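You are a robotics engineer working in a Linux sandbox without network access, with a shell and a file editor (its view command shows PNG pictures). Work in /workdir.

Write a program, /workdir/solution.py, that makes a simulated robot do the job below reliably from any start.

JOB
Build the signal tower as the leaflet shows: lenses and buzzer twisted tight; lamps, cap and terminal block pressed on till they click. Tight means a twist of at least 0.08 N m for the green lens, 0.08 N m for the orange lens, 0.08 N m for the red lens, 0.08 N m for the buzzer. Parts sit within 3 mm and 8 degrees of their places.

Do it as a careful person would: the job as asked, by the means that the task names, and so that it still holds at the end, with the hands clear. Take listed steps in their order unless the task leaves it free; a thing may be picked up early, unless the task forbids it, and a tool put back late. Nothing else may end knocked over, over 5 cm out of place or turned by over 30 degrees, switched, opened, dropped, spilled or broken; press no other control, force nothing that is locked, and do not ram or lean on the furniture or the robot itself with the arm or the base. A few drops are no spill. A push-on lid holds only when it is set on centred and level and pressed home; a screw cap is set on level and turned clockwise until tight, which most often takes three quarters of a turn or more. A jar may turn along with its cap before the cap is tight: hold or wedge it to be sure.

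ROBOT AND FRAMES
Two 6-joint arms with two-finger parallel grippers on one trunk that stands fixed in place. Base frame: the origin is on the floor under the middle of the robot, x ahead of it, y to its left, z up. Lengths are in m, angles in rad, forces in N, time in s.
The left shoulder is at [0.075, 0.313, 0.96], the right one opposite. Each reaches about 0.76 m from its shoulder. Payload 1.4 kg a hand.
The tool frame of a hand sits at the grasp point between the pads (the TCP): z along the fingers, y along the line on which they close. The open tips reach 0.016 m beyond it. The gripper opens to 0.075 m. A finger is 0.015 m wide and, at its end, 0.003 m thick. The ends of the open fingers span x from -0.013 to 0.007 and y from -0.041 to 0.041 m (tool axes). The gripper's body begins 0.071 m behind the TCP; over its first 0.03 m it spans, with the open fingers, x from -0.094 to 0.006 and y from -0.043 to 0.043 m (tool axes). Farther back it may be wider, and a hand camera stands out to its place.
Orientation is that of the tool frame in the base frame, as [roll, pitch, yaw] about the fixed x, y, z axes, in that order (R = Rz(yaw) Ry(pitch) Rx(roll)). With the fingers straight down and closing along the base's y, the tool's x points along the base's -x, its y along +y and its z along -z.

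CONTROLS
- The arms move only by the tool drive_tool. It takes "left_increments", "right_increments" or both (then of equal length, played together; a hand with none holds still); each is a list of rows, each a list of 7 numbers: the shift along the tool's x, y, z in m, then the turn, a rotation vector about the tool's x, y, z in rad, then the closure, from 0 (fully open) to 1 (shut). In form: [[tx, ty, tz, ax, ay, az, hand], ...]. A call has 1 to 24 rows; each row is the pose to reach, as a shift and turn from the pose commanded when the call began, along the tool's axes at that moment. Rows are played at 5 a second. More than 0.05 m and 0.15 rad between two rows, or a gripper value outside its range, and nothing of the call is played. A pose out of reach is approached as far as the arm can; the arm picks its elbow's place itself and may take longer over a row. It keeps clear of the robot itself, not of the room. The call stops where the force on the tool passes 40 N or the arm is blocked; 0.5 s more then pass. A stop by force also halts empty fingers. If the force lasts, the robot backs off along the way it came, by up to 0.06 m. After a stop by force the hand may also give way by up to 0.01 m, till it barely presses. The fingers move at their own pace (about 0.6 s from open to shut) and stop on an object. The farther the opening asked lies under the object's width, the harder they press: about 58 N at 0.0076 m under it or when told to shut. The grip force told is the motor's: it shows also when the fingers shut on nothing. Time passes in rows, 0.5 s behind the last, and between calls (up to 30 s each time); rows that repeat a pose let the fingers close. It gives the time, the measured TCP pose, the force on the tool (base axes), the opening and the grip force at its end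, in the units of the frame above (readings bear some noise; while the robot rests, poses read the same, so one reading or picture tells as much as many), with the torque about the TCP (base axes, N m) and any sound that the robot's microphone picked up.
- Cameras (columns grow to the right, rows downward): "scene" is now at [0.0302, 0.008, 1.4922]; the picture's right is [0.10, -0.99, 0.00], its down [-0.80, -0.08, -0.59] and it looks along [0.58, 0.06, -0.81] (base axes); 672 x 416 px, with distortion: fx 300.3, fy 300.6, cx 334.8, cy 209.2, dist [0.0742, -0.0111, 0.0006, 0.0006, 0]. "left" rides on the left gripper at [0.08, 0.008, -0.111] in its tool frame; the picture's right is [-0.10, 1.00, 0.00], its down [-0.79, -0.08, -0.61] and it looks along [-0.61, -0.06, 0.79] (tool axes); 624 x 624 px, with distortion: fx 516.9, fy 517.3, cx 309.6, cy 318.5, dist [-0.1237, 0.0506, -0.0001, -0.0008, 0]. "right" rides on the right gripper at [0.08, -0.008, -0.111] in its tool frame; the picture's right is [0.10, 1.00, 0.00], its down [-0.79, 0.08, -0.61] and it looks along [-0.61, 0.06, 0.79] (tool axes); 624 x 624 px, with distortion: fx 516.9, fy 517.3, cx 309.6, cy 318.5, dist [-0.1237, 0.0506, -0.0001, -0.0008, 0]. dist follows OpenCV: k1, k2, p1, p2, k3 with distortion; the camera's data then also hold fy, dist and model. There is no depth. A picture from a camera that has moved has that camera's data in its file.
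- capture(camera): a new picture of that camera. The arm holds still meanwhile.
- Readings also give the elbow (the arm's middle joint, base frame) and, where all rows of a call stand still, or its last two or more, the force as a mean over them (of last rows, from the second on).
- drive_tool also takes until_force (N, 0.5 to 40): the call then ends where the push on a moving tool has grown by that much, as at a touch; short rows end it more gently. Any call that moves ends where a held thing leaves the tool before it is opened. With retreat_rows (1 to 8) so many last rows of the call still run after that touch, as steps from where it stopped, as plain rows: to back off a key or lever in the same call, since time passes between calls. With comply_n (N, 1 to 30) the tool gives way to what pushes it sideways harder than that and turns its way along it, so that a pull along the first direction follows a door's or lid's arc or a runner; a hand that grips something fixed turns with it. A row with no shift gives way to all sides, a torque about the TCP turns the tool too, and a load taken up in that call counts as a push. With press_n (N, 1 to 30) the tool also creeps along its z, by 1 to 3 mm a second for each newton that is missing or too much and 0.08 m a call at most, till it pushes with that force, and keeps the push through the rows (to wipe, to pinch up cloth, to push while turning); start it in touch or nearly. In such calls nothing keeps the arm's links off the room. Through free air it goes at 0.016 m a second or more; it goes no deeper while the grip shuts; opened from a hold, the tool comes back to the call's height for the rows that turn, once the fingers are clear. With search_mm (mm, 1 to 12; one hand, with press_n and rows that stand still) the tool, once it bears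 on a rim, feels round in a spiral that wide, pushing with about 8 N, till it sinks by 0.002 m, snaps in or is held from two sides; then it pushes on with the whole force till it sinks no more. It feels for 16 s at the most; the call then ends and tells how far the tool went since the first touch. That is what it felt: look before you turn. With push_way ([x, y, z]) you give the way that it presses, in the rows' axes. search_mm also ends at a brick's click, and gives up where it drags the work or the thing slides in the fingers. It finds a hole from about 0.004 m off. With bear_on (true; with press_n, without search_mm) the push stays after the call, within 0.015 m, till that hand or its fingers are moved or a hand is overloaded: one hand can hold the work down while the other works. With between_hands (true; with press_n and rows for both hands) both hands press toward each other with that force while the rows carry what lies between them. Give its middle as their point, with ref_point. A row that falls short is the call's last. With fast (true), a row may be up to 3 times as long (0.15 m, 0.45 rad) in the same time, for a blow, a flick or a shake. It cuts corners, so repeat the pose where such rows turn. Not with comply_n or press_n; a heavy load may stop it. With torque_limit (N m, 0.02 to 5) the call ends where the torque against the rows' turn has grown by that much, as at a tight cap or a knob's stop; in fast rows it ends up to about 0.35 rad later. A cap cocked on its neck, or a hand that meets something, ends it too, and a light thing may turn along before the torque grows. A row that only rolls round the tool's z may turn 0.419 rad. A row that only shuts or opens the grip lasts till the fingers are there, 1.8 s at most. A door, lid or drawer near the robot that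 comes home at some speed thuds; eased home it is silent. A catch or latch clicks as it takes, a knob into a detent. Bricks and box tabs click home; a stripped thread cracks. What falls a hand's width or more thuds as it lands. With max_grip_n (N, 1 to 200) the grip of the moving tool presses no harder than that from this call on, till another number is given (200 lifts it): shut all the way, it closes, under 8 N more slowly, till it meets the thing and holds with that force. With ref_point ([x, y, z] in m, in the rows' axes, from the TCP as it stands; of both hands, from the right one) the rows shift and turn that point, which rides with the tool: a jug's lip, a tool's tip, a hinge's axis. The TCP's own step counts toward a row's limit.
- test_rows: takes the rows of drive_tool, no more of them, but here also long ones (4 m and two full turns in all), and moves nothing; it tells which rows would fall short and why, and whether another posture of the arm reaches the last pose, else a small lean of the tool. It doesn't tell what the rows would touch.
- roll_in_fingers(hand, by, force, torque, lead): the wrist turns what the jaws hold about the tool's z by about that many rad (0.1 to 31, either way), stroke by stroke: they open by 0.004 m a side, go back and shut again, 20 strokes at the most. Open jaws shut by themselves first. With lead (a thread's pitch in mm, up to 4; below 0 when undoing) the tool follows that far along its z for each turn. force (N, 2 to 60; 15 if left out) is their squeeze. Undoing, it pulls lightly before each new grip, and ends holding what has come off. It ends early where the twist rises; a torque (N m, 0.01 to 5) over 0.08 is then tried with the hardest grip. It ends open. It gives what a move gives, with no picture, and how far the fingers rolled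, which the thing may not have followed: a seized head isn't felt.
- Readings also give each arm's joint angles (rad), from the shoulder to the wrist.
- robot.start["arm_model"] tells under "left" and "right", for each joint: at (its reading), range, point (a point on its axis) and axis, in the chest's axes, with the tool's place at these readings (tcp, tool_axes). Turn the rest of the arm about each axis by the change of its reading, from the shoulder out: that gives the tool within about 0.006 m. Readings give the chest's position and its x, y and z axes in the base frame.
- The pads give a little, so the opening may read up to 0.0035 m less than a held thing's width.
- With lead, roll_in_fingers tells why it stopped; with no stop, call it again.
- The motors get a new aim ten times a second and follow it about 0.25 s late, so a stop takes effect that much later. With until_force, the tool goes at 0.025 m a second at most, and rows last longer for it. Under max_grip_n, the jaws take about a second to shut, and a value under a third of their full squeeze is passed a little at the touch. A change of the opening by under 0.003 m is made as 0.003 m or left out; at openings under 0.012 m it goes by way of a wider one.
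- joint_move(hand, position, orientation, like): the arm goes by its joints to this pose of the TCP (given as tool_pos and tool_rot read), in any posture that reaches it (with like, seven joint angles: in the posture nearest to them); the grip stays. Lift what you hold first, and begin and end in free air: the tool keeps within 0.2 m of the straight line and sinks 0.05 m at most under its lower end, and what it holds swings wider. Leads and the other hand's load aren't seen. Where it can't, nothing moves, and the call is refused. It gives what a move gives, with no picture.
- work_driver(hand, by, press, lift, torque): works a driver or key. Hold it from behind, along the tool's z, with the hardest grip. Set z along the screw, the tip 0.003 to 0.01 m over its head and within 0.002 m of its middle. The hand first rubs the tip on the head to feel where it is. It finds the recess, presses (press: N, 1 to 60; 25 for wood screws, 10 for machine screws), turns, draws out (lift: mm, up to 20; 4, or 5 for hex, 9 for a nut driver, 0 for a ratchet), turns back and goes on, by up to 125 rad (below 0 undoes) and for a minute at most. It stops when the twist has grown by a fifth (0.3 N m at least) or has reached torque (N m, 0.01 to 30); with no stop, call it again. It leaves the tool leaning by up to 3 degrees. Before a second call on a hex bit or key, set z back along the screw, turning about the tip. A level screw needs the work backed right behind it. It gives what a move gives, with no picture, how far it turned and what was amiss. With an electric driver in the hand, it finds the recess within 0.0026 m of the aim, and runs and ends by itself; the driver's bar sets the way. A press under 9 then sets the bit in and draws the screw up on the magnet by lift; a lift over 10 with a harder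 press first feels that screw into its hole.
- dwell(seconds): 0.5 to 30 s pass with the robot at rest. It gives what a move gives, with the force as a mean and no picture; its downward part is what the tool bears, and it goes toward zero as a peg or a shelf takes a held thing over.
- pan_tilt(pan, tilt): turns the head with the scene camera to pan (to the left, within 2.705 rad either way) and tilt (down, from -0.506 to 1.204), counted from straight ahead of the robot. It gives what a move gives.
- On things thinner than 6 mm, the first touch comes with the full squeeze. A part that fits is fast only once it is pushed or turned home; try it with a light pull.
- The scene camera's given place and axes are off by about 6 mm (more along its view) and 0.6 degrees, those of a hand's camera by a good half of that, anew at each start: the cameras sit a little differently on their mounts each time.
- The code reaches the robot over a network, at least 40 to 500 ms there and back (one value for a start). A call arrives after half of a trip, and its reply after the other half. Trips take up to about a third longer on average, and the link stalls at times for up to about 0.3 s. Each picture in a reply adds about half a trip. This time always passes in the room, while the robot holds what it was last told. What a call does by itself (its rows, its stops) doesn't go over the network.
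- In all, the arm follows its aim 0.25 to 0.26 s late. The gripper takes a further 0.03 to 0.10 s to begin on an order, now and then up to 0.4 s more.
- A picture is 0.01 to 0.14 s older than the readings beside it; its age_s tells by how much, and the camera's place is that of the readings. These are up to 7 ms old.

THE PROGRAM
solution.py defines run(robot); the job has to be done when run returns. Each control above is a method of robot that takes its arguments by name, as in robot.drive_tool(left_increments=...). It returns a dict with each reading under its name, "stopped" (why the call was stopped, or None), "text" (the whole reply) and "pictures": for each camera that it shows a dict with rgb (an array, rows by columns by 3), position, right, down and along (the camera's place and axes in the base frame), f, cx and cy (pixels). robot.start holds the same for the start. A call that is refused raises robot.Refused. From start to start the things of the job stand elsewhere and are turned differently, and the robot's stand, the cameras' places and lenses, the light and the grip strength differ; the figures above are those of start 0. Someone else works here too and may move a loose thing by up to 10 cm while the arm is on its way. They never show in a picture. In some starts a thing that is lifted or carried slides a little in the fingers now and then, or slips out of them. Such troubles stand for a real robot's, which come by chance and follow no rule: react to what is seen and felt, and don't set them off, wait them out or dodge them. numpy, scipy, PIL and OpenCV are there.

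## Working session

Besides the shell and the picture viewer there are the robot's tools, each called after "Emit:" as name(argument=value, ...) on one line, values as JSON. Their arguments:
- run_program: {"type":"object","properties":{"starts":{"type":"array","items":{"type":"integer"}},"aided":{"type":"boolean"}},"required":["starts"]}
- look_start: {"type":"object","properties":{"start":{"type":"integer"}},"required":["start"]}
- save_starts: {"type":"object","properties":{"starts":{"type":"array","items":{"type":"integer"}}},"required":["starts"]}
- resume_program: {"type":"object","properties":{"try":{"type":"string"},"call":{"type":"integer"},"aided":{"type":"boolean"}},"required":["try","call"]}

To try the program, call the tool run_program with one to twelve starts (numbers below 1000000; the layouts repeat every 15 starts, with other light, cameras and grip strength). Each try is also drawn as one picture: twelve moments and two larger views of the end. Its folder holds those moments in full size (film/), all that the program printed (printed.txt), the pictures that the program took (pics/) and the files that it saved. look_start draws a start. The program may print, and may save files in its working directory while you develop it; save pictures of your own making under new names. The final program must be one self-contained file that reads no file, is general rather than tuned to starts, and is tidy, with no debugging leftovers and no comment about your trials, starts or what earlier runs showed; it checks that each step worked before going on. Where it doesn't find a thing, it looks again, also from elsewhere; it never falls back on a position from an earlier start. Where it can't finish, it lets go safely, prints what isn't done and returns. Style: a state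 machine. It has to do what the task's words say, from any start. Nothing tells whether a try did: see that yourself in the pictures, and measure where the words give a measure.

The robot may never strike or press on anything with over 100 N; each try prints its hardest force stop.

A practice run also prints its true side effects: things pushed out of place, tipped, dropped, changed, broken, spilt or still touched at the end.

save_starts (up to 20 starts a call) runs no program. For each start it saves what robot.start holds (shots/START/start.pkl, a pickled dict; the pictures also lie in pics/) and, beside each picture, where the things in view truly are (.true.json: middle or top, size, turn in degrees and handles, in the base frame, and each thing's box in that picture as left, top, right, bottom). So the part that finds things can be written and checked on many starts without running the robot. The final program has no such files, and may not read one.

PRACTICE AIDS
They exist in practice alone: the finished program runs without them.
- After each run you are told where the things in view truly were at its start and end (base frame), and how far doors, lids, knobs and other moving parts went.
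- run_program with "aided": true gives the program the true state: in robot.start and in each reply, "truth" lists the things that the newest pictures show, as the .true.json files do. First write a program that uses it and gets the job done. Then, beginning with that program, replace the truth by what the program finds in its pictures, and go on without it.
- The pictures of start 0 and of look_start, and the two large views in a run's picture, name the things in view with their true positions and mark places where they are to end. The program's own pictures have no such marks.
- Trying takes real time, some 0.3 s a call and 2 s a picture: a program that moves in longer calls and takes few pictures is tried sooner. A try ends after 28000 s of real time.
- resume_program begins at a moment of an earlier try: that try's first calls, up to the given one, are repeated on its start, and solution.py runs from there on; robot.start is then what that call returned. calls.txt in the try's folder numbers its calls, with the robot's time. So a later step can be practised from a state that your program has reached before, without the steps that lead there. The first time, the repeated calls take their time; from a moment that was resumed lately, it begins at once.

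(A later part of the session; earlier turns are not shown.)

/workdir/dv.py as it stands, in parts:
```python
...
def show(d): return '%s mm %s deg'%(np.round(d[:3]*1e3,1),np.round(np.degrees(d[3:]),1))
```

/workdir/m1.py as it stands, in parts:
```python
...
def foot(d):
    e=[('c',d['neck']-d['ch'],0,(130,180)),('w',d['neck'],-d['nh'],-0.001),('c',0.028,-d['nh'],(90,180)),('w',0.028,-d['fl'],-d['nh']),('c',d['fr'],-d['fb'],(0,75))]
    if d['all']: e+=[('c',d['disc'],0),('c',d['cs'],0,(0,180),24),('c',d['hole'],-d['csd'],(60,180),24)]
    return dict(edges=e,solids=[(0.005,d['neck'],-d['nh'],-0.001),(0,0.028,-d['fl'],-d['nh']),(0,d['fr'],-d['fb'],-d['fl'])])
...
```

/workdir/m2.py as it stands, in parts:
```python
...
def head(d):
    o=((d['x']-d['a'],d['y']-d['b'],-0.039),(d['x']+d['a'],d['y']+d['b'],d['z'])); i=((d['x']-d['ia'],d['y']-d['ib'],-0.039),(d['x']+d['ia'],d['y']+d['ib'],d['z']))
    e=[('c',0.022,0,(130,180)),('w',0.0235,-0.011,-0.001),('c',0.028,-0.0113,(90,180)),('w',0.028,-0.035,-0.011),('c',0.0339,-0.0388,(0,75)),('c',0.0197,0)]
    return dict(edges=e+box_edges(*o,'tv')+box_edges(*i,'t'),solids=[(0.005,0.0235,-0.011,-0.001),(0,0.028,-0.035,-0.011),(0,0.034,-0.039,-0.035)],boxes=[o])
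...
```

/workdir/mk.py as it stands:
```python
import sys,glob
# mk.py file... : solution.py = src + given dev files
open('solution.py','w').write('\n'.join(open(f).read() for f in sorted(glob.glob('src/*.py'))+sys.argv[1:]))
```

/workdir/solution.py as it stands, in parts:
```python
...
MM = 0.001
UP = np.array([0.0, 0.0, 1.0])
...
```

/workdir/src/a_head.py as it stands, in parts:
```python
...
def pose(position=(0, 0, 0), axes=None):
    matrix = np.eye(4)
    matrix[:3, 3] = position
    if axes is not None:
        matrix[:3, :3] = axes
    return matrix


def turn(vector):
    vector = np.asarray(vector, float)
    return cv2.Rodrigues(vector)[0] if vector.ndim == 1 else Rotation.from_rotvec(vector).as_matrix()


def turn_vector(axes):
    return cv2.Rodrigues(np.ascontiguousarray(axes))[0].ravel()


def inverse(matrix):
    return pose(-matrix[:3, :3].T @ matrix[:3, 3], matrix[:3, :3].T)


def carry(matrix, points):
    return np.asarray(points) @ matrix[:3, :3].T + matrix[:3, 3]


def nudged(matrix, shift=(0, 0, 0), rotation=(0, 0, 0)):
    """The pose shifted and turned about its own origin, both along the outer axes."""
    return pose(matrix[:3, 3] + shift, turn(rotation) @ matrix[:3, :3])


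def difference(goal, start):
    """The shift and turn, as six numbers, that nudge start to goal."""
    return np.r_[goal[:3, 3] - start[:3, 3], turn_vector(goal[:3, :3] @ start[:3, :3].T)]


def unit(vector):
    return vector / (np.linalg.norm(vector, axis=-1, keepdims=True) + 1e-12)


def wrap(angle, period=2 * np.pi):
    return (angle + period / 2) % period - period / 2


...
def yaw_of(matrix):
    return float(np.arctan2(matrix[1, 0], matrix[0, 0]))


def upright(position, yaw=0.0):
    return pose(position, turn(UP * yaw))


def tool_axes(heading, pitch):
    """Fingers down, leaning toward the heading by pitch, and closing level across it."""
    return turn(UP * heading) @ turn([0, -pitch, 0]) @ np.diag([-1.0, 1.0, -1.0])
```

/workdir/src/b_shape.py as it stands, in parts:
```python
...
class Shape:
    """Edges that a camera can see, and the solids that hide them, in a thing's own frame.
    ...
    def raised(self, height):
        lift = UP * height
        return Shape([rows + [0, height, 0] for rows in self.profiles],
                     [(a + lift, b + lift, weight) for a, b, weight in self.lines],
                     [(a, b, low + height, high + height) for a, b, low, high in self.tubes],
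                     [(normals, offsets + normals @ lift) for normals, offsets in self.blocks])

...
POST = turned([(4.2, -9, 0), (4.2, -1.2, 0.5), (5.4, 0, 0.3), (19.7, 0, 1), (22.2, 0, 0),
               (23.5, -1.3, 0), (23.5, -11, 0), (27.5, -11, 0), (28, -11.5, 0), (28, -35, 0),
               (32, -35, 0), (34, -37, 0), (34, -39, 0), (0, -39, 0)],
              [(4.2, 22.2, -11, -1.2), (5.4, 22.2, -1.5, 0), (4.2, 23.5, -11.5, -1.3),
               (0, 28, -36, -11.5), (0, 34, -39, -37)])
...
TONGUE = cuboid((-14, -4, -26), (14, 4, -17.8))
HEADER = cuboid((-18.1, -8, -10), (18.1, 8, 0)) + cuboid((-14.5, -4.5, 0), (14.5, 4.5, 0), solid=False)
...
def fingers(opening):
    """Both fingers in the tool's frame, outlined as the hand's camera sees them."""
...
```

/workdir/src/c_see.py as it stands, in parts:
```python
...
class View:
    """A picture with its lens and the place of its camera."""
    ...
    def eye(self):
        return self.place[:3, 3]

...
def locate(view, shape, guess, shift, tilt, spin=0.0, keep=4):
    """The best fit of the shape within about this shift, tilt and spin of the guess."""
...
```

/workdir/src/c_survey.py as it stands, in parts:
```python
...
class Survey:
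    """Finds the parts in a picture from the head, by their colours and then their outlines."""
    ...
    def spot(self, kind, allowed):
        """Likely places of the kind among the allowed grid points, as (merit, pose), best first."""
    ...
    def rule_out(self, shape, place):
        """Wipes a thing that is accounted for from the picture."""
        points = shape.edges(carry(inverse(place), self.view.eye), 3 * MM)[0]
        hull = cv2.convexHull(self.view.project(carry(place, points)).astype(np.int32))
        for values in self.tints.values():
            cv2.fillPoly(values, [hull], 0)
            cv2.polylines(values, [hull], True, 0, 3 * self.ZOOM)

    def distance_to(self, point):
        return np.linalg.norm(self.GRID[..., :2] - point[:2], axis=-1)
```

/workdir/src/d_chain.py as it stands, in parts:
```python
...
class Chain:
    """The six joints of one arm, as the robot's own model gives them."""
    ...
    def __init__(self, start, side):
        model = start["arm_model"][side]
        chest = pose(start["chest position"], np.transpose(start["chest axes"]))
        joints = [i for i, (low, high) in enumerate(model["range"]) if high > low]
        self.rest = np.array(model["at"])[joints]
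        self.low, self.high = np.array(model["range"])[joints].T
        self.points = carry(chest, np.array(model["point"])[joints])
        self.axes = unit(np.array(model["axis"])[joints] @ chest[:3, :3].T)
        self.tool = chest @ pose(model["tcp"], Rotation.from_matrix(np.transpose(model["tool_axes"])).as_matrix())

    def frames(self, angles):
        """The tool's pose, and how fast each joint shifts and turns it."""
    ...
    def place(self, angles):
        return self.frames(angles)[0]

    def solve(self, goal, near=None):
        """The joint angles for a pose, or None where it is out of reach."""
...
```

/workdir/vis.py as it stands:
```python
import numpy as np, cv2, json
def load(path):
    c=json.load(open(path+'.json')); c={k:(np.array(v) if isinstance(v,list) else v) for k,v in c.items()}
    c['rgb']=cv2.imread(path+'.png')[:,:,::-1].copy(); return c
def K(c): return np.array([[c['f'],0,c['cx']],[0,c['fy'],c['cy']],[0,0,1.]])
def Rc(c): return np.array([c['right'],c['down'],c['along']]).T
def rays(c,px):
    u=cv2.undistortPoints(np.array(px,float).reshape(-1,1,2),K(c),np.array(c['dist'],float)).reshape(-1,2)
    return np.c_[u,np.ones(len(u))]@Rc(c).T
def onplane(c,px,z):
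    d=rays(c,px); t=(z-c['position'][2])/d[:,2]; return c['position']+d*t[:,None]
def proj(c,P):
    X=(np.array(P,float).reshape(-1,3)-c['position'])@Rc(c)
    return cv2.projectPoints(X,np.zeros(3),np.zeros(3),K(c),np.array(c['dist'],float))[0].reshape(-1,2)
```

```bash
cd /workdir && cat > src/e_arm.py <<'E'


class Setback(Exception):
    """A step didn't go as it should."""


class Arm:
    """One arm with its camera. Poses are true ones: the arm learns how far its readings are off."""
    STIFFNESS = np.array([80.0, 80.0, 80.0, 10.0, 10.0, 10.0])      # of the joints, N m per rad
    WIDEST = 0.075
    # What is learnt: each joint's offset and gain, the first joint's play, and where the thing in view is.
    OFFSETS, GAINS, PLAY, MARK = slice(0, 6), slice(6, 12), 12, slice(13, 15)

    def __init__(self, robot, side):
        self.robot, self.side = robot, side
        self.chain = Chain(robot.start, side)
        self.errors = np.r_[np.zeros(12), 0.002, 0.0, 0.0]
        self.doubt = np.diag(np.square([0.02, 0.03, 0.035] + [0.05] * 3 + [0.02] * 6 + [0.001, 1, 1]))
        self.motors = self.chain.rest
        self.slack = 0.0              # where the first joint lies in its play, from -1 to 1
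        self.closure = 0.0
        self.heard = ""
        self.take_readings(robot.start)
        self.mount = inverse(self.read_pose) @ View(robot.start["pictures"][side]).place
        self.follow()

    # -- what the arm knows

    def take_readings(self, reply):
        side = self.side
        self.read_pose = pose(reply[side + "_tool_pos"], Rotation.from_euler("xyz", reply[side + "_tool_rot"]).as_matrix())
        motors = self.chain.solve(self.read_pose, self.motors)
        if motors is None:
            motors = np.array(reply[side + "_joint angles"])[self.chain.joints]
        self.slack = float(np.clip(self.slack - (motors[0] - self.motors[0]) / self.play, -1, 1))
        self.motors = motors
        self.opening = reply[side + "_grip_width"]
        self.twist = reply[side + "_ft_torque"][2]
        self.heard += reply["text"]

    @property
    def play(self):
        return max(self.errors[self.PLAY], 0.0005)

    def links(self, errors):
        angles = self.motors + errors[self.OFFSETS] + errors[self.GAINS] * (self.motors - Chain.MIDDLE)
        angles[0] += errors[self.PLAY] * self.slack
        return angles

    @property
    def tool(self):
        return self.chain.place(self.links(self.errors))

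    def expect(self, position, spread):
        """Names the place of the thing that the next sightings are of."""
        self.errors[self.MARK] = position[:2]
        self.doubt[self.MARK, :] = self.doubt[:, self.MARK] = 0
        self.doubt[self.MARK, self.MARK] = np.eye(2) * spread ** 2

    def learn(self, place, height, tilt_noise=0.01):
        """Takes in a sighting of an upright thing of known height; gives its corrected pose."""
        seen = inverse(self.tool) @ place

        def misfit(errors):
            thing = self.chain.place(self.links(errors)) @ seen
            return np.r_[thing[:2, 3] - errors[self.MARK], thing[2, 3] - height, thing[:2, 2]]

        noise = np.diag(np.square([0.7 * MM] * 3 + [tilt_noise] * 2))
        estimate = self.errors
        for _ in range(3):
            miss = misfit(estimate)
            rates = np.array([(misfit(estimate + step) - miss) / 1e-6 for step in np.eye(15) * 1e-6]).T
            surprise = miss + rates @ (self.errors - estimate)
            weight = np.linalg.inv(rates @ self.doubt @ rates.T + noise)
            gain = self.doubt @ rates.T @ weight
            estimate = self.errors - gain @ surprise
        if surprise @ weight @ surprise < 40:
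            self.errors, self.doubt = estimate, self.doubt - gain @ rates @ self.doubt
        return self.tool @ seen

    def look(self):
        tool = self.tool
        view = View(self.robot.capture(camera=self.side)["pictures"][self.side], tool @ self.mount)
        view.covers = [(fingers(self.opening), tool)]
        return view

    def find_fingers(self):
        """Corrects the camera's place on the hand by where the fingers show."""
        view = self.look()
        shape, tool = view.covers.pop()
        fit = locate(view, Shape(lines=shape.lines), tool, 0.013, 0.01, 0.01)
        if fit.support > 0.7:
            self.mount = inverse(fit.place) @ view.place
        return fit.support > 0.7

    # -- moving

    def follow(self):
        """Takes the measured pose as the commanded one."""
        self.aim, self.aim_pose = self.motors, self.read_pose
        self.course, self.lean = self.links(self.errors)[0], self.slack
        self.trim = np.zeros(3)

    def can_reach(self, goal, margin=0.08):
        angles = self.chain.solve(goal)
        return (angles is not None and angles[2] > 5 * margin
                and (np.minimum(angles - self.chain.low, self.chain.high - angles) > margin).all())

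    def eased(self, goal):
        """The goal, with the fingers leant as far outward as it takes to reach it."""
        outward = unit(np.cross(goal[:3, 3] - self.chain.points[0], UP))
        for lean in np.arange(0, 0.9, 0.04):
            if self.can_reach(nudged(goal, rotation=outward * lean), 0.05):
                return nudged(goal, rotation=outward * lean)
        raise Setback("a pose is out of reach")

    def command_for(self, goal, force=(0, 0, 0)):
        """The motor angles that put the tool at the goal, or push with the force from there."""
        angles = self.chain.solve(nudged(goal, self.trim), self.links(self.errors))
        if angles is None:
            raise Setback("a pose is out of reach")
        if abs(angles[0] - self.course) > 0.0005:
            self.course, self.lean = angles[0], -np.sign(angles[0] - self.course)
        give = self.chain.frames(angles)[1][:3].T @ force / self.STIFFNESS
        angles = angles - self.errors[self.OFFSETS] + self.errors[self.GAINS] * Chain.MIDDLE
        angles[0] -= self.play * self.lean
        return np.clip(angles / (1 + self.errors[self.GAINS]) + give, self.chain.low + 0.01, self.chain.high - 0.01)

    def play_rows(self, commands, **options):
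        for first in range(0, len(commands), 24):
            back = inverse(self.aim_pose)
            places = [self.chain.place(angles) for angles in commands[first:first + 24]]
            rows = [[*carry(back, p[:3, 3]), *turn_vector(back[:3, :3] @ p[:3, :3]), self.closure] for p in places]
            reply = self.robot.drive_tool(**{self.side + "_increments": np.array(rows).tolist()}, **options)
            self.aim, self.aim_pose = commands[first:first + 24][-1], places[-1]
            self.take_readings(reply)
            if reply["stopped"]:
                self.follow()
                raise Setback(f"the {self.side} arm stopped: {reply['stopped']}")

    def glide(self, commands, pace=1.0, least=2):
        """Goes through the motor angles, starting and ending gently."""
        knots = np.array([self.aim, *commands])
        spans = [np.abs(b - a) * [22, 22, 16, 12, 9, 9] for a, b in zip(knots, knots[1:])]
        length = np.cumsum([0.0] + [max(span.max(), span[1:4].sum() / 2, 1e-6) for span in spans])
        count = max(least, int(np.ceil(1.5 * length[-1] / pace)))
        share = np.arange(1, count + 1) / count
        along = length[-1] * share ** 2 * (3 - 2 * share)
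        path = np.array([np.interp(along, length, column) for column in knots.T]).T
        self.play_rows([*path, path[-1]])

    def move(self, *goals, force=(0, 0, 0), pace=1.0, least=2):
        self.glide([self.command_for(goal, force) for goal in goals], pace, least)

    def travel(self, *goals):
        """A move through free air, on which the fingers may lean otherwise than asked."""
        self.trim = np.zeros(3)
        self.move(*(self.eased(goal) for goal in goals))

    def settle(self, goal, level=0.6 * MM, height=1.2 * MM, tries=5):
        """Moves to the goal and works off what the joints' friction leaves of the way."""
        for _ in range(tries):
            self.move(goal, pace=0.5)
            miss = goal[:3, 3] - self.tool[:3, 3]
            if np.hypot(*miss[:2]) < level and abs(miss[2]) < height:
                break
            self.trim = np.clip(self.trim + 0.8 * miss, -0.012, 0.012)

    def relax(self):
        """Stops pushing on what the hand holds."""
        self.glide([self.motors], least=3)
        self.trim = np.zeros(3)

    def set_opening(self, opening):
        self.closure = float(np.clip(1 - opening / self.WIDEST, 0, 1))
        self.play_rows([self.aim] * 3)

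    def grip(self, force):
        self.closure = 1.0
        self.play_rows([self.aim] * 4, max_grip_n=force)

    def park(self):
        """Lifts the hand out of the head's view and the other arm's way."""
        heading = 0.5 if self.side == "left" else -0.12
        position = self.chain.points[0] + 0.27 * turn(UP * heading)[:, 0]
        goal = pose([*position[:2], 1.08], tool_axes(heading, 0.35))
        reply = self.robot.joint_move(hand=self.side, position=goal[:3, 3].tolist(),
                                      orientation=Rotation.from_matrix(goal[:3, :3]).as_euler("xyz").tolist())
        self.take_readings(reply)
        self.follow()
        if not reply["stopped"]:
            self.aim, self.aim_pose = self.chain.solve(goal, self.motors), goal
E
python3 - <<'E'
s=open('/workdir/src/d_chain.py').read()
s=s.replace("        joints = [i for","        self.joints = joints = [i for")
open('/workdir/src/d_chain.py','w').write(s)
E
cat > t13.py <<'E'
from dv import *
class R: pass
for st in range(15):
    r=R(); r.start=pickle.load(open(f'shots/{st}/start.pkl','rb')); A={h:Arm(r,h) for h in('left','right')}
    if st==0:
        a=A['left']
        for z in(0.78,0.83,0.88,0.93,0.96):
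            print(z,[max(x for x in np.arange(0.3,0.75,0.005) if a.can_reach(pose([0.06+x,0.3,z],tool_axes(0,p)))).round(3) for p in(0.2,0.3,0.4,0.5,0.6,0.7,0.8,0.9)],
             [max([0]+[x for x in np.arange(0.3,0.75,0.005) if a.can_reach(pose([0.06+x,0.3,z],tool_axes(0.45,p)))]).round(3) for p in(0.4,0.6,0.8,0.9)])
E
python3 t13.py | sed 's/np.float64//g; s/[()]//g'
```

```text
0.78 [0.535, 0.555, 0.58, 0.605, 0.63, 0.65, 0.675, 0.695] [0.575, 0.62, 0.66, 0.675]
0.83 [0.525, 0.55, 0.575, 0.6, 0.625, 0.645, 0.67, 0.69] [0.57, 0.615, 0.655, 0.675]
0.88 [0.51, 0.535, 0.56, 0.585, 0.61, 0.635, 0.66, 0.68] [0.555, 0.6, 0.645, 0.665]
0.93 [0.49, 0.515, 0.54, 0.565, 0.595, 0.62, 0.645, 0.67] [0.535, 0.585, 0.63, 0.655]
0.96 [0.47, 0.5, 0.525, 0.555, 0.58, 0.605, 0.635, 0.66] [0.52, 0.57, 0.62, 0.64]
```

```bash
cd /workdir && cat > src/f_steps.py <<'E'


# ---------------------------------------------------------------- the leaflet

@dataclass(frozen=True)
class Step:
    kind: Kind
    way: str           # "lay", "press" or "twist"
    top: float         # height of the part's top when it is home
    tips: float        # how far under its top the fingertips take it
    meets: float       # how far above home it enters its seat
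    clears: float      # how far above home it passes over all else


def leaflet():
    steps = [Step(TERMINAL, "press", SOCKET.top + 0.0178, 0.014, 0.008, 0.008)]
    neck = FOOT.top
    for colour in COLOURS:
        steps += [Step(JOINT, "lay", neck - 0.006, 0.0085, 0.011, 0.011),
                  Step(LAMPS[colour], "press", neck + 0.037, 0.028, 0.009, 0.009),
                  Step(LENSES[colour], "twist", neck + 0.037, 0.034, 0.006, 0.043)]
        neck += 0.037
    return steps + [Step(JOINT, "lay", neck - 0.006, 0.0085, 0.011, 0.011),
                    Step(SOUNDER, "twist", neck + 0.026, 0.026, 0.006, 0.006),
                    Step(LID, "press", neck + 0.034, 0.011, 0.006, 0.006)]


FINGERTIP = np.array([6.0, 0.0, 16.6]) * MM
# Balls round the hand, as (x, y, z, radius) in the tool's frame: camera, fingers and body.
HAND = np.array([(86, 0, -119, 23), (45, 0, -125, 20), (-5, 47, -22, 16), (-5, -47, -22, 16),
                 (-20, 40, -70, 30), (-20, -40, -70, 30), (-70, 40, -85, 30), (-70, -40, -85, 30),
                 (-44, 0, -140, 42), (-44, 0, -210, 48)]) * MM


def grasp_pose(top, tips, heading, pitch):
    """The tool's pose that takes a part, given the middle of its top."""
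    axes = tool_axes(heading, pitch)
    return pose(top - UP * tips - axes @ FINGERTIP - turn(UP * heading)[:, 0] * 0.002, axes)


def heading_of(tool):
    return float(np.arctan2(-tool[0, 1], tool[1, 1]))


def backed(tool, rise, back=0.0):
    """The tool's pose raised, and drawn back against its heading."""
    return nudged(tool, UP * rise - turn(UP * heading_of(tool))[:, 0] * back)


def swung(tool, centre, angle):
    """The tool's pose turned about the upright through a point."""
    return upright(centre, angle) @ pose(-centre) @ tool


def hand_is_clear(tool, posts):
    """Whether the hand stays off the boards and off things given as (top's middle, radius)."""
    centres, radii = carry(tool, HAND[:, :3]), HAND[:, 3]
    gaps = [np.hypot(np.maximum(np.linalg.norm(centres[:, :2] - top[:2], axis=1) - radius, 0),
                     np.maximum(centres[:, 2] - top[2], 0)) for top, radius in posts]
    return bool((np.min(gaps + [centres[:, 2] - BOARD_TOP], axis=0) > radii + 0.004).all())


@dataclass
class Plan:
    arm: Arm
    pitch: float
    take: float        # headings, where the part is taken and where it is put
    put: float
E
cat > src/g_build.py <<'E'


# ---------------------------------------------------------------- the job

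class Builder:
    """The state machine: each state is a method that returns the next one."""
    STROKE = 0.45       # how far the hand swings to either side in a twist

    def __init__(self, robot):
        self.robot = robot
        self.arms = [Arm(robot, "left"), Arm(robot, "right")]
        self.steps = leaflet()
        self.done = 0                 # how many steps are finished
        self.setbacks = 0             # in the present step
        self.foot = None              # pose of the top of its post
        self.waiting = {}             # kind -> likely poses, best first
        self.plan = None
        self.held = None              # the part's pose in the tool's frame

    def run(self):
        state = self.start
        while state:
            try:
                state = state()
            except (Setback, self.robot.Refused) as reason:
                print(f"{self.step.kind.name}: {reason}")
                state = self.recover

    @property
    def step(self):
        return self.steps[min(self.done, len(self.steps) - 1)]

    @property
    def arm(self):
        return self.plan.arm

    # -- the tower so far

    def tower(self, count=None):
        """The shape of the tower after so many steps, and the pose of its top."""
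        parts = [(FOOT, FOOT.top)] + [(s.kind, s.top) for s in self.steps[1:self.done if count is None else count]]
        top = max(height for _, height in parts)
        shape = sum((kind.shape.raised(height - top) for kind, height in parts), Shape())
        return shape, upright([*self.foot[:2, 3], top], yaw_of(self.foot))

    def header(self):
        return self.foot @ pose(HEADER_AT)

    def home(self):
        """The pose where the present part belongs."""
        seat = self.header() if self.step.kind is TERMINAL else self.foot
        return upright([*seat[:2, 3], self.step.top], yaw_of(self.foot))

    def see_tower(self, arm, view, shift=0.004, tilt=0.03):
        shape, guess = self.tower()
        fit = locate(view, shape, guess, shift, tilt)
        if fit.support < 0.55:
            raise Setback("the tower isn't where it was")
        self.foot[:2, 3] = arm.learn(fit.place, guess[2, 3])[:2, 3]

    def obstacles(self, taken=None):
        """What stands on the bench, as (top's middle, radius)."""
        posts = [(self.tower()[1][:3, 3], 0.03)]
        for kind, places in self.waiting.items():
            count = sum(step.kind is kind for step in self.steps[self.done:])
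            posts += [(place[:3, 3], kind.width / 2) for place in places[:count] if place is not taken]
        return posts

    def safe_height(self):
        return max(self.tower()[1][2, 3], 0.803) + 0.045

    def go_over(self, arm, goal, hanging=0.0):
        """Takes the hand to the goal over all that stands, with a part hanging under it."""
        height = self.safe_height() + hanging
        arm.travel(*(nudged(place, UP * max(height - place[2, 3], 0)) for place in (arm.tool, goal)), goal)

    def withdraw(self, arm):
        arm.travel(nudged(arm.tool, UP * max(self.safe_height() - arm.tool[2, 3], 0.005)))
        arm.park()

    # -- states

    def start(self):
        for arm in self.arms:
            arm.park()
            arm.set_opening(arm.WIDEST)
        return self.survey

    def survey(self):
        """Finds the foot and the parts that wait, from the head."""
        self.robot.pan_tilt(pan=0.1, tilt=1.0)
        survey = Survey(self.robot.capture(camera="scene")["pictures"]["scene"])
        free = np.ones(survey.GRID.shape[:2], bool)
        first = self.foot is None
        if first:
            post = survey.spot(FOOT, free)[0][1][:3, 3]
            away = survey.distance_to(post)
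            header = survey.spot(SOCKET, (away > 0.045) & (away < 0.08))[0][1][:3, 3]
            self.foot = upright(post, np.arctan2(*(header - post)[1::-1]) - np.arctan2(*HEADER_AT[1::-1]))
        survey.rule_out(*self.tower())
        free &= survey.distance_to(self.foot[:3, 3]) > 0.085
        self.waiting = {}
        for kind in (*LENSES.values(), *LAMPS.values(), TERMINAL, LID, SOUNDER, JOINT):
            count = sum(step.kind is kind for step in self.steps[self.done:])
            if count:
                self.waiting[kind] = [place for _, place in survey.spot(kind, free)]
                for place in self.waiting[kind][:count]:
                    survey.rule_out(kind.shape, place)
                    free &= survey.distance_to(place[:3, 3]) > 0.03
        return self.calibrate if first else self.choose

    def calibrate(self):
        """Each arm looks at the foot from several sides, and so learns its own errors."""
        for arm in self.arms:
            arm.expect(self.foot[:3, 3], 0.008 if arm is self.arms[0] else 0.002)
            bearing = arm.chain.bearing(self.foot[:3, 3])
            mounted = False
            for swing, rise, shift, tilt in ((0, 0.055, 0.04, 0.17), (self.STROKE, 0.025, 0.015, 0.07),
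                                             (-self.STROKE, 0.025, 0.015, 0.07), (0, 0.02, 0.008, 0.04)):
                goal = backed(grasp_pose(self.foot[:3, 3], 0, bearing + swing, 0.5), rise, 0.8 * rise)
                arm.travel(goal)
                mounted = mounted or arm.find_fingers()
                self.see_tower(arm, arm.look(), shift, tilt)
            self.withdraw(arm)
        return self.choose

    def choose(self):
        """Chooses the part, the arm and the way of holding it for the present step."""
        if self.done == len(self.steps):
            return None
        kind = self.step.kind
        count = sum(step.kind is kind for step in self.steps[self.done:])
        places = sorted(self.waiting[kind][:count], key=lambda place: np.linalg.norm((place - self.foot)[:2, 3]))
        if not places:
            raise Setback("it isn't to be seen")
        self.part = places[0]
        self.plan = self.make_plan(known_yaw=False)
        return self.approach

    def make_plan(self, known_yaw):
        step, home, posts = self.step, self.home(), self.obstacles(self.part)

        def works(arm, top, heading, pitch, rise, posts):
            grasp = grasp_pose(top, step.tips, heading, pitch)
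            return (hand_is_clear(grasp, posts) and arm.can_reach(backed(grasp, 0, -0.008))
                    and arm.can_reach(backed(grasp, rise, -0.008)))

        plans = []
        for arm in self.arms:
            from_part, from_home = arm.chain.bearing(self.part[:3, 3]), arm.chain.bearing(home[:3, 3])
            if known_yaw:
                groups = [[[base + wrap(yaw_of(place) + quarter - base, np.pi)]
                           for place, base in ((self.part, from_part), (home, from_home))]
                          for quarter in (np.pi / 2, 0)]
            else:
                groups = [[[base + swing for swing in (0, 0.25, -0.25, 0.5, -0.5)] for base in (from_part, from_home)]]
            for takes, puts in groups:
                for pitch in np.arange(0.35, 0.9, 0.05):
                    put = next((h for h in puts if works(arm, home[:3, 3], h, pitch, step.clears + 0.01, posts[1:])), None)
                    take = None if put is None else next(
                        (h for h in takes if works(arm, self.part[:3, 3], h, pitch, step.tips + 0.01, posts)), None)
                    if take is not None:
                        cost = pitch + 0.2 * (abs(take - from_part) + abs(put - from_home) + abs(from_part))
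                        plans.append((cost, Plan(arm, pitch, take, put)))
                        break
        if not plans:
            raise Setback("no arm reaches both it and its place")
        return min(plans, key=lambda item: item[0])[1]

    def see_part(self, shift, tilt, spin=0.0):
        kind, arm = self.step.kind, self.arm
        fit = locate(arm.look(), kind.shape, self.part, shift, tilt, spin)
        if fit.support < 0.55:
            raise Setback("it isn't where it was")
        place = arm.learn(fit.place, kind.top, 0.01 if kind.width > 0.05 else 0.03)
        self.part[:] = upright(place[:3, 3], yaw_of(place))

    def part_grasp(self):
        return grasp_pose(self.part[:3, 3], self.step.tips, self.plan.take, self.plan.pitch)

    def approach(self):
        """Finds the part with the hand's camera."""
        step = self.step
        self.arm.expect(self.part[:3, 3], 0.01)
        self.go_over(self.arm, backed(self.part_grasp(), step.tips + 0.02, 0.035))
        self.see_part(0.025, 0.06, 0.0 if step.kind.round else np.pi / 2)
        if not step.kind.round:
            before, self.plan = self.plan, self.make_plan(known_yaw=True)
            if self.arm is not before.arm:
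                self.withdraw(before.arm)
                self.arm.expect(self.part[:3, 3], 0.005)
            self.go_over(self.arm, backed(self.part_grasp(), step.tips + 0.02, 0.035))
            self.see_part(0.015, 0.05, 0.1)
        return self.take

    def take(self):
        """Grips the part and lifts it."""
        step, arm = self.step, self.arm
        arm.set_opening(step.kind.width + 0.03)
        arm.travel(backed(self.part_grasp(), step.tips + 0.005))
        self.see_part(0.005, 0.03, 0.0 if step.kind.round else 0.05)
        arm.settle(self.part_grasp(), 1.0 * MM, 1.0 * MM)
        self.held = inverse(arm.tool) @ self.part
        arm.grip(30 if step.way == "press" else 15)
        if arm.opening < 0.01:
            raise Setback("the fingers shut on nothing")
        arm.move(backed(arm.tool, 0.025), pace=0.5)
        return self.bring

    def see_held(self, view, shift=0.003, tilt=0.04):
        kind, tool = self.step.kind, self.arm.tool
        fit = locate(view, kind.shape + TONGUE if kind is TERMINAL else kind.shape, tool @ self.held,
                     shift, tilt, 0.0 if kind.round else tilt)
        if fit.support < 0.45:
            raise Setback("it doesn't show in the fingers")
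        self.held = inverse(tool) @ fit.place
        view.covers.append((kind.shape + TONGUE if kind is TERMINAL else kind.shape, fit.place))

    def see_seat(self, view, shift, tilt):
        arm = self.arm
        if self.step.kind is not TERMINAL:
            return self.see_tower(arm, view, shift, tilt)
        view.covers.append((POST, self.foot))
        fit = locate(view, HEADER, self.header(), shift, tilt, 3 * tilt)
        if fit.support < 0.55:
            raise Setback("the header isn't where it was")
        place = arm.learn(fit.place, SOCKET.top, 0.02)
        self.foot = upright([*place[:2, 3], SOCKET.top], yaw_of(place)) @ pose(-HEADER_AT)
        self.foot[2, 3] = FOOT.top

    def tool_for(self, height):
        """The tool's pose that holds the part upright at this height over its home."""
        home = self.home()
        goal = nudged(home, UP * height) @ inverse(self.held)
        swing = wrap(self.plan.put - heading_of(goal))
        return swung(goal, home[:3, 3], swing if self.step.kind.round else np.pi * round(swing / np.pi))

    def bring(self):
        """Carries the part over its place and lines it up."""
        step, arm = self.step, self.arm
        self.go_over(arm, self.tool_for(step.clears + 0.015), 0.015)
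        arm.expect(self.home()[:3, 3], 0.01 if step.kind is TERMINAL else 0.003)
        view = arm.look()
        self.see_held(view, 0.006, 0.1)
        self.see_seat(view, 0.015, 0.05)
        arm.settle(self.tool_for(step.clears + 0.006), 1.5 * MM, 3 * MM)
        return self.line_up

    def line_up(self):
        step, arm = self.step, self.arm
        for _ in range(4):
            arm.settle(self.tool_for(step.meets + 0.003))
            view = arm.look()
            self.see_held(view)
            self.see_seat(view, 0.003, 0.03)
            miss = difference(self.tool_for(step.meets) @ self.held, arm.tool @ self.held)
            note("lined", miss)
            if np.hypot(*miss[:2]) < 0.8 * MM and np.linalg.norm(miss[3:]) < 0.025:
                break
        return self.seat

    def height(self):
        """How far the held part is above its home."""
        return (self.arm.tool @ self.held)[2, 3] - self.step.top

    def recover(self):
        return None
E
cat > devrun.py <<'E'


# ================= dev only
import pickle, time, traceback, os
LOGF=open('dev.txt','w'); FITS=[]; CNT=dict(pic=0,call=0); B=None
def fmt(x):
    if isinstance(x,np.ndarray) and x.shape==(6,): return '[%.1f %.1f %.1f|%.1f %.1f %.1f]'%(*(x[:3]*1e3),*np.degrees(x[3:]))
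    if isinstance(x,np.ndarray): return '['+' '.join('%.1f'%v for v in x.ravel()*1e3)+']'
    if isinstance(x,float): return '%.3g'%x
    return str(x)
def note(*a): print(*map(fmt,a),file=LOGF,flush=True)
_locate=locate
def locate(view,shape,guess,shift,tilt,spin=0.0,**k):
    t=time.process_time(); f=_locate(view,shape,guess,shift,tilt,spin,**k); who=traceback.extract_stack()[-2].name
    FITS.append(dict(n=len(FITS),pic=CNT['pic'],who=who,cam=view.place,side=CNT.get('side'),shape=vars(shape),covers=[(vars(s),p.copy()) for s,p in view.covers],guess=guess.copy(),place=f.place,args=(shift,tilt,spin),support=f.support))
    note('  fit',len(FITS)-1,who,difference(f.place,guess),'sup %.2f sc %.2f n %d %.1fs'%(f.support,f.score,f.count,time.process_time()-t)); return f
SKIP=('left_','right_','chest','head','time','left joints','right joints')
class Wrap:
    def __init__(s,r): s.r=r; s.start=r.start; s.Refused=r.Refused; s.last=None
    def __getattr__(s,name):
        def call(**k):
            CNT['call']+=1; r=getattr(s.r,name)(**k)
            if name=='capture': CNT['pic']+=1; CNT['side']=k['camera']; s.truth=r.get('truth')
            else:
                s.last=r; extra=[l for l in r['text'].split('\n') if not l.startswith(SKIP)]
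                if extra: note('  !!',CNT['call'],name,extra)
            return r
        return call
def wrap_state(name):
    f=getattr(Builder,name)
    def g(self):
        note('##',name,self.done,self.step.kind.name,'call',CNT['call']); r=f(self)
        if name in('choose','approach') and self.plan: note('  plan',self.arm.side,self.plan.pitch,self.plan.take,self.plan.put)
        return r
    setattr(Builder,name,g)
_settle=Arm.settle
def settle(self,goal,*a,**k):
    c=CNT['call']; _settle(self,goal,*a,**k); note('  settle',CNT['call']-c,difference(self.tool,goal),'trim',self.trim)
Arm.settle=settle
def state(b,tag):
    a=b.arm; r=b.robot.last; s=a.side; home=b.home()
    d=difference(a.tool@b.held,b.tool_for(0)@b.held)
    note('   ',tag,d,'F',r.get(s+'_mean force',r[s+'_wrist_force']),'Tz',r[s+'_ft_torque'][2],'w',r[s+'_grip_width'],r[s+'_grip_force'])
def run(robot):
    for n in STATES:
        if hasattr(Builder,n): wrap_state(n)
    b=Builder(Wrap(robot))
    try: PREP(b); b.run()
    finally:
        for a in b.arms: note(a.side,'off',np.degrees(a.errors[:6]).round(1).tolist(),'gain',(a.errors[6:12]*100).round(1).tolist(),'play',a.errors[12])
        pickle.dump(FITS,open('fits.pkl','wb'))
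STATES='start survey calibrate choose approach take bring line_up seat press twist release check recover'.split()
def PREP(b): pass
E
cat > exp.py <<'E'
def seat(self):
    step,arm=self.step,self.arm
    def see(tag):
        v=arm.look(); self.see_held(v); self.see_seat(v,0.003,0.03); state(self,tag+' seen')
    state(self,'hover')
    for h in (step.meets-0.004,0.0):
        arm.move(self.tool_for(h),pace=0.3,least=5); state(self,'down')
    see('down')
    if step.way=='press':
        for F in(4,8,12,16,20,25,30):
            arm.heard=''; arm.move(self.tool_for(self.height()),force=-UP*F,least=4); state(self,'F%d'%F)
            if 'click' in arm.heard: break
        see('pressed'); arm.move(self.tool_for(self.height()),least=5); state(self,'unloaded')
    if step.way=='twist':
        for F in(4,8):
            arm.move(self.tool_for(self.height()),force=-UP*F,least=4); state(self,'F%d'%F)
        see('pushed')
        for k in range(6):
            g=self.tool_for(self.height()); c=self.home()[:3,3]
            if k:
                arm.set_opening(0.068); arm.move(*[swung(g,c,a) for a in np.linspace(-0.4,0.4,5)]); arm.grip(6); state(self,'regrip')
            arm.move(*[swung(g,c,a) for a in np.linspace(0.4 if k else 0,-0.4,7)],force=-UP*(3 if k<2 else 0),pace=0.7); 
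            note('    stroke',difference(arm.tool,swung(g,c,-0.4))); state(self,'stroke')
            if k%2: see('twist')
            if abs(arm.twist)>0.25: break
    arm.set_opening(step.kind.width+0.02); arm.move(backed(arm.tool,0.03),pace=0.5)
    v=arm.look(); fit=locate(v,step.kind.shape,self.home(),0.008,0.05,0 if step.kind.round else 0.05)
    self.withdraw(arm); self.waiting[step.kind]=[p for p in self.waiting[step.kind] if p is not self.part]; self.done+=1
    return self.choose if self.done<4 else None
Builder.seat=seat
E
python3 mk.py devrun.py exp.py && python3 -c "import solution"
```

```text
(no output)
```

Emit:
run_program(starts=[0])

```text
start 0: the program ran to its end; ended at 129 s after 78 calls; force stops 0; side effects: tower terminal is still touched; picture: runs/009_start0/film.png
truly, at the start (base frame, m): tower foot middle [0.528, 0.088, 0.765], turned 159.0 degrees; joint ring middle [0.44, -0.107, 0.769], turned -76.0 degrees; joint ring middle [0.483, -0.278, 0.769], turned -76.0 degrees; joint ring middle [0.517, -0.088, 0.769], turned -76.0 degrees; joint ring middle [0.561, -0.258, 0.769], turned -76.0 degrees; green lamp middle [0.474, 0.488, 0.774], turned -84.0 degrees; green lens middle [0.657, 0.33, 0.781], turned -84.0 degrees; orange lamp middle [0.492, 0.313, 0.774], turned -84.0 degrees; orange lens middle [0.563, 0.409, 0.781], turned -84.0 degrees; red lamp middle [0.483, 0.4, 0.774], turned -84.0 degrees; red lens middle [0.638, 0.505, 0.781], turned -84.0 degrees; buzzer middle [0.6, -0.067, 0.776], turned -76.0 degrees; tower cap middle [0.643, -0.238, 0.767], turned -76.0 degrees; terminal block middle [0.461, -0.192, 0.765], turned -76.0 degrees; tower fittings board middle [0.539, -0.173, 0.753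], turned -76.0 degrees; tower parts board middle [0.563, 0.409, 0.75], turned -84.0 degrees
truly, at the end (base frame, m): tower foot middle [0.528, 0.088, 0.765], turned 159.0 degrees; joint ring middle [0.44, -0.107, 0.769], turned -76.0 degrees; joint ring middle [0.483, -0.278, 0.769], turned -76.0 degrees; joint ring middle [0.517, -0.088, 0.769], turned -76.0 degrees; joint ring middle [0.561, -0.258, 0.769], turned -76.0 degrees; green lamp middle [0.474, 0.488, 0.774], turned -84.0 degrees; green lens middle [0.657, 0.33, 0.781], turned -84.0 degrees; orange lamp middle [0.492, 0.313, 0.774], turned -84.0 degrees; orange lens middle [0.563, 0.409, 0.781], turned -84.0 degrees; red lamp middle [0.483, 0.4, 0.774], turned -84.0 degrees; red lens middle [0.638, 0.505, 0.781], turned -84.0 degrees; buzzer middle [0.6, -0.067, 0.776], turned -76.0 degrees; tower cap middle [0.643, -0.238, 0.767], turned -76.0 degrees; terminal block middle [0.492, 0.138, 0.768], turned -20.0 degrees; tower parts board middle [0.563, 0.409, 0.75], turned -84.0 degrees; tower fittings board middle [0.539, -0.173, 0.753], turned -76.0 degrees
terminal block: the right arm stopped: stopped in row 5 (right hand): the arm was blocked; the commanded pose is now the measured one
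```

```bash
cd /workdir && ls && ls runs runs/009_start0 && cat runs/009_start0/dev.txt | cut -c1-220 | tail -120
```

```text
crop.py
dev.txt
devlib.py
devrun.py
dv.py
exp.py
kin.py
lm.py
m1.py
m2.py
meas.py
mk.py
mont.py
pics
runs
shots
solution.py
src
start0
t1.py
t10.py
t11.py
t12.py
t13.py
t2.py
t3.py
t4.py
t5.py
t6.py
t7.py
t8.py
t9.py
tmp
vis.py
runs:
002_start0
003_start0
004_start0
005_start0
006_start13
006_start2
006_start5
007_start13
008_start15
008_start16
008_start17
008_start18
008_start19
008_start20
008_start21
008_start22
009_start0

runs/009_start0:
calls.txt
dev.txt
film
film.png
fits.pkl
pics
printed.txt
solution.py
## start 0 terminal block call 0
## survey 0 terminal block call 4
## calibrate 0 terminal block call 6
  fit 0 find_fingers [-3.6 -0.9 0.8|0.1 0.1 -0.1] sup 0.94 sc 0.82 n 236 0.3s
  fit 1 see_tower [-5.3 -1.1 0.4|-1.5 -0.5 -0.0] sup 0.97 sc 0.77 n 327 0.6s
  fit 2 see_tower [0.0 0.4 0.3|0.5 0.1 0.0] sup 0.95 sc 0.74 n 393 0.3s
  fit 3 see_tower [0.4 -0.4 0.4|-0.4 -0.2 0.0] sup 0.92 sc 0.73 n 382 0.3s
  fit 4 see_tower [0.4 0.1 0.2|0.0 0.0 -0.0] sup 0.93 sc 0.73 n 419 0.3s
  fit 5 find_fingers [1.8 4.1 -3.2|-0.3 0.0 -0.2] sup 0.94 sc 0.80 n 224 0.2s
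  fit 6 see_tower [0.0 -0.9 -0.7|0.5 -0.2 0.0] sup 0.95 sc 0.76 n 322 0.3s
  fit 7 see_tower [0.7 -0.0 1.4|0.7 0.0 -0.0] sup 0.94 sc 0.71 n 369 0.3s
  fit 8 see_tower [-0.7 -1.1 -0.4|-0.5 0.3 -0.0] sup 0.95 sc 0.72 n 374 0.4s
  fit 9 see_tower [0.5 0.1 0.2|0.1 0.1 0.0] sup 0.95 sc 0.73 n 403 0.3s
## choose 0 terminal block call 30
  plan right 0.6 0.262 0.791
## approach 0 terminal block call 30
  fit 10 see_part [-6.9 -2.6 -3.1|-1.1 0.1 -76.1] sup 0.99 sc 0.82 n 117 0.2s
  fit 11 see_part [-0.2 -0.3 0.3|-0.8 -0.2 -1.1] sup 0.99 sc 0.82 n 127 0.2s
  plan right 0.6 0.243 1.22
## take 0 terminal block call 35
  fit 12 see_part [-0.2 -0.2 -0.1|-0.6 0.3 1.0] sup 0.99 sc 0.75 n 141 0.2s
  settle 3 [-0.5 0.2 -0.6|-0.0 -0.0 -0.2] trim [-1.4 -1.2 -1.9]
## bring 0 terminal block call 43
  fit 13 see_held [-0.2 0.3 0.1|-0.6 0.0 -0.3] sup 0.94 sc 0.64 n 164 0.3s
  fit 14 see_seat [-0.1 -0.2 2.6|-0.5 -0.1 -0.3] sup 0.88 sc 0.68 n 188 0.2s
  settle 3 [-1.0 0.1 -2.4|-0.3 0.2 -0.1] trim [-0.0 1.0 0.4]
## line_up 0 terminal block call 49
  settle 4 [-0.1 0.3 0.7|-0.1 0.0 -0.1] trim [0.7 0.1 -1.0]
  fit 15 see_held [-0.0 -0.1 -0.0|-0.3 0.1 0.1] sup 0.94 sc 0.60 n 159 0.1s
  fit 16 see_seat [-1.9 0.7 0.1|-0.1 -0.0 0.3] sup 0.79 sc 0.52 n 140 0.1s
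lined [-1.9 0.5 -3.6|0.4 -0.2 0.3]
  settle 5 [0.8 1.5 5.7|-0.0 0.2 -0.2] trim [0.6 0.9 1.6]
  fit 17 see_held [0.1 0.2 -0.1|0.1 -0.0 -0.1] sup 0.94 sc 0.64 n 159 0.2s
  fit 18 see_seat [-0.8 1.3 -0.3|-0.6 0.3 -0.1] sup 0.89 sc 0.68 n 186 0.1s
lined [-1.6 -0.4 -8.7|-0.1 -0.1 0.1]
  settle 5 [-0.5 -0.1 -0.5|-0.1 0.3 -0.0] trim [-0.0 1.0 1.9]
  fit 19 see_held [-0.0 -0.1 0.0|-0.1 -0.0 -0.1] sup 0.94 sc 0.58 n 159 0.2s
  fit 20 see_seat [0.3 0.0 -0.2|-0.2 0.3 0.2] sup 0.82 sc 0.51 n 136 0.1s
lined [0.8 0.3 -2.5|0.2 -0.3 0.3]
  settle 3 [-0.2 0.2 -0.0|-0.2 0.2 -0.3] trim [0.6 0.8 -0.3]
  fit 21 see_held [-0.0 -0.1 0.0|-0.0 -0.0 0.0] sup 0.93 sc 0.59 n 159 0.2s
  fit 22 see_seat [0.0 -0.3 -0.1|-0.0 0.1 -0.2] sup 0.78 sc 0.50 n 138 0.1s
lined [0.2 -0.4 -3.0|0.2 -0.2 0.1]
## seat 0 terminal block call 70
    hover [-0.2 0.4 11.0|-0.2 0.2 -0.1] F [1.0, 0.1, -0.1] Tz -0.02 w 0.0331 28.6
    down [0.3 0.9 7.8|0.0 -0.0 -0.1] F [1.2, 0.4, 0.2] Tz -0.06 w 0.0331 28.4
    down [0.2 0.6 5.9|-0.1 0.0 -0.1] F [-1.1, -1.1, 0.8] Tz -0.04 w 0.0331 28.4
  fit 23 see_held [-0.1 -0.5 0.1|-0.2 0.2 0.1] sup 0.79 sc 0.50 n 160 0.2s
  fit 24 see_seat [0.2 0.1 -0.5|0.1 -0.0 0.2] sup 0.70 sc 0.49 n 102 0.1s
    down seen [-0.0 -0.0 6.1|-0.2 0.2 -0.1] F [-1.1, -1.1, 0.8] Tz -0.04 w 0.0331 28.4
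    F4 [-0.5 -1.4 -0.1|-0.7 0.5 -0.3] F [-7.6, -8.0, 3.4] Tz 0.02 w 0.0331 28.4
    F8 [-1.5 -1.4 -1.4|-0.4 0.4 -0.2] F [-0.3, -0.4, 8.4] Tz 0 w 0.0331 28.7
    F12 [-1.4 -2.0 -2.6|-0.5 0.3 -0.2] F [1.1, 0.6, 13.6] Tz -0.01 w 0.0331 28.2
  !! 77 drive_tool ['heard: snap']
    F16 [-2.4 -3.3 -5.5|-0.8 0.8 -0.1] F [0.1, -0.3, 16.5] Tz -0.09 w 0.0331 28.8
  !! 78 drive_tool ['stops so far: 1', 'stopped in row 5 (right hand): the arm was blocked; the commanded pose is now the measured one']
## recover 0 terminal block call 78
left off [0.1, 0.4, -0.8, 1.3, 1.3, 0.5] gain [0.0, 0.5, -0.2, -0.3, -0.4, 0.5] play 0.00182
right off [0.6, -0.2, -0.2, 0.3, 1.6, 2.4] gain [-0.1, 1.2, -0.0, -0.4, 0.1, 0.4] play 0.00137
```

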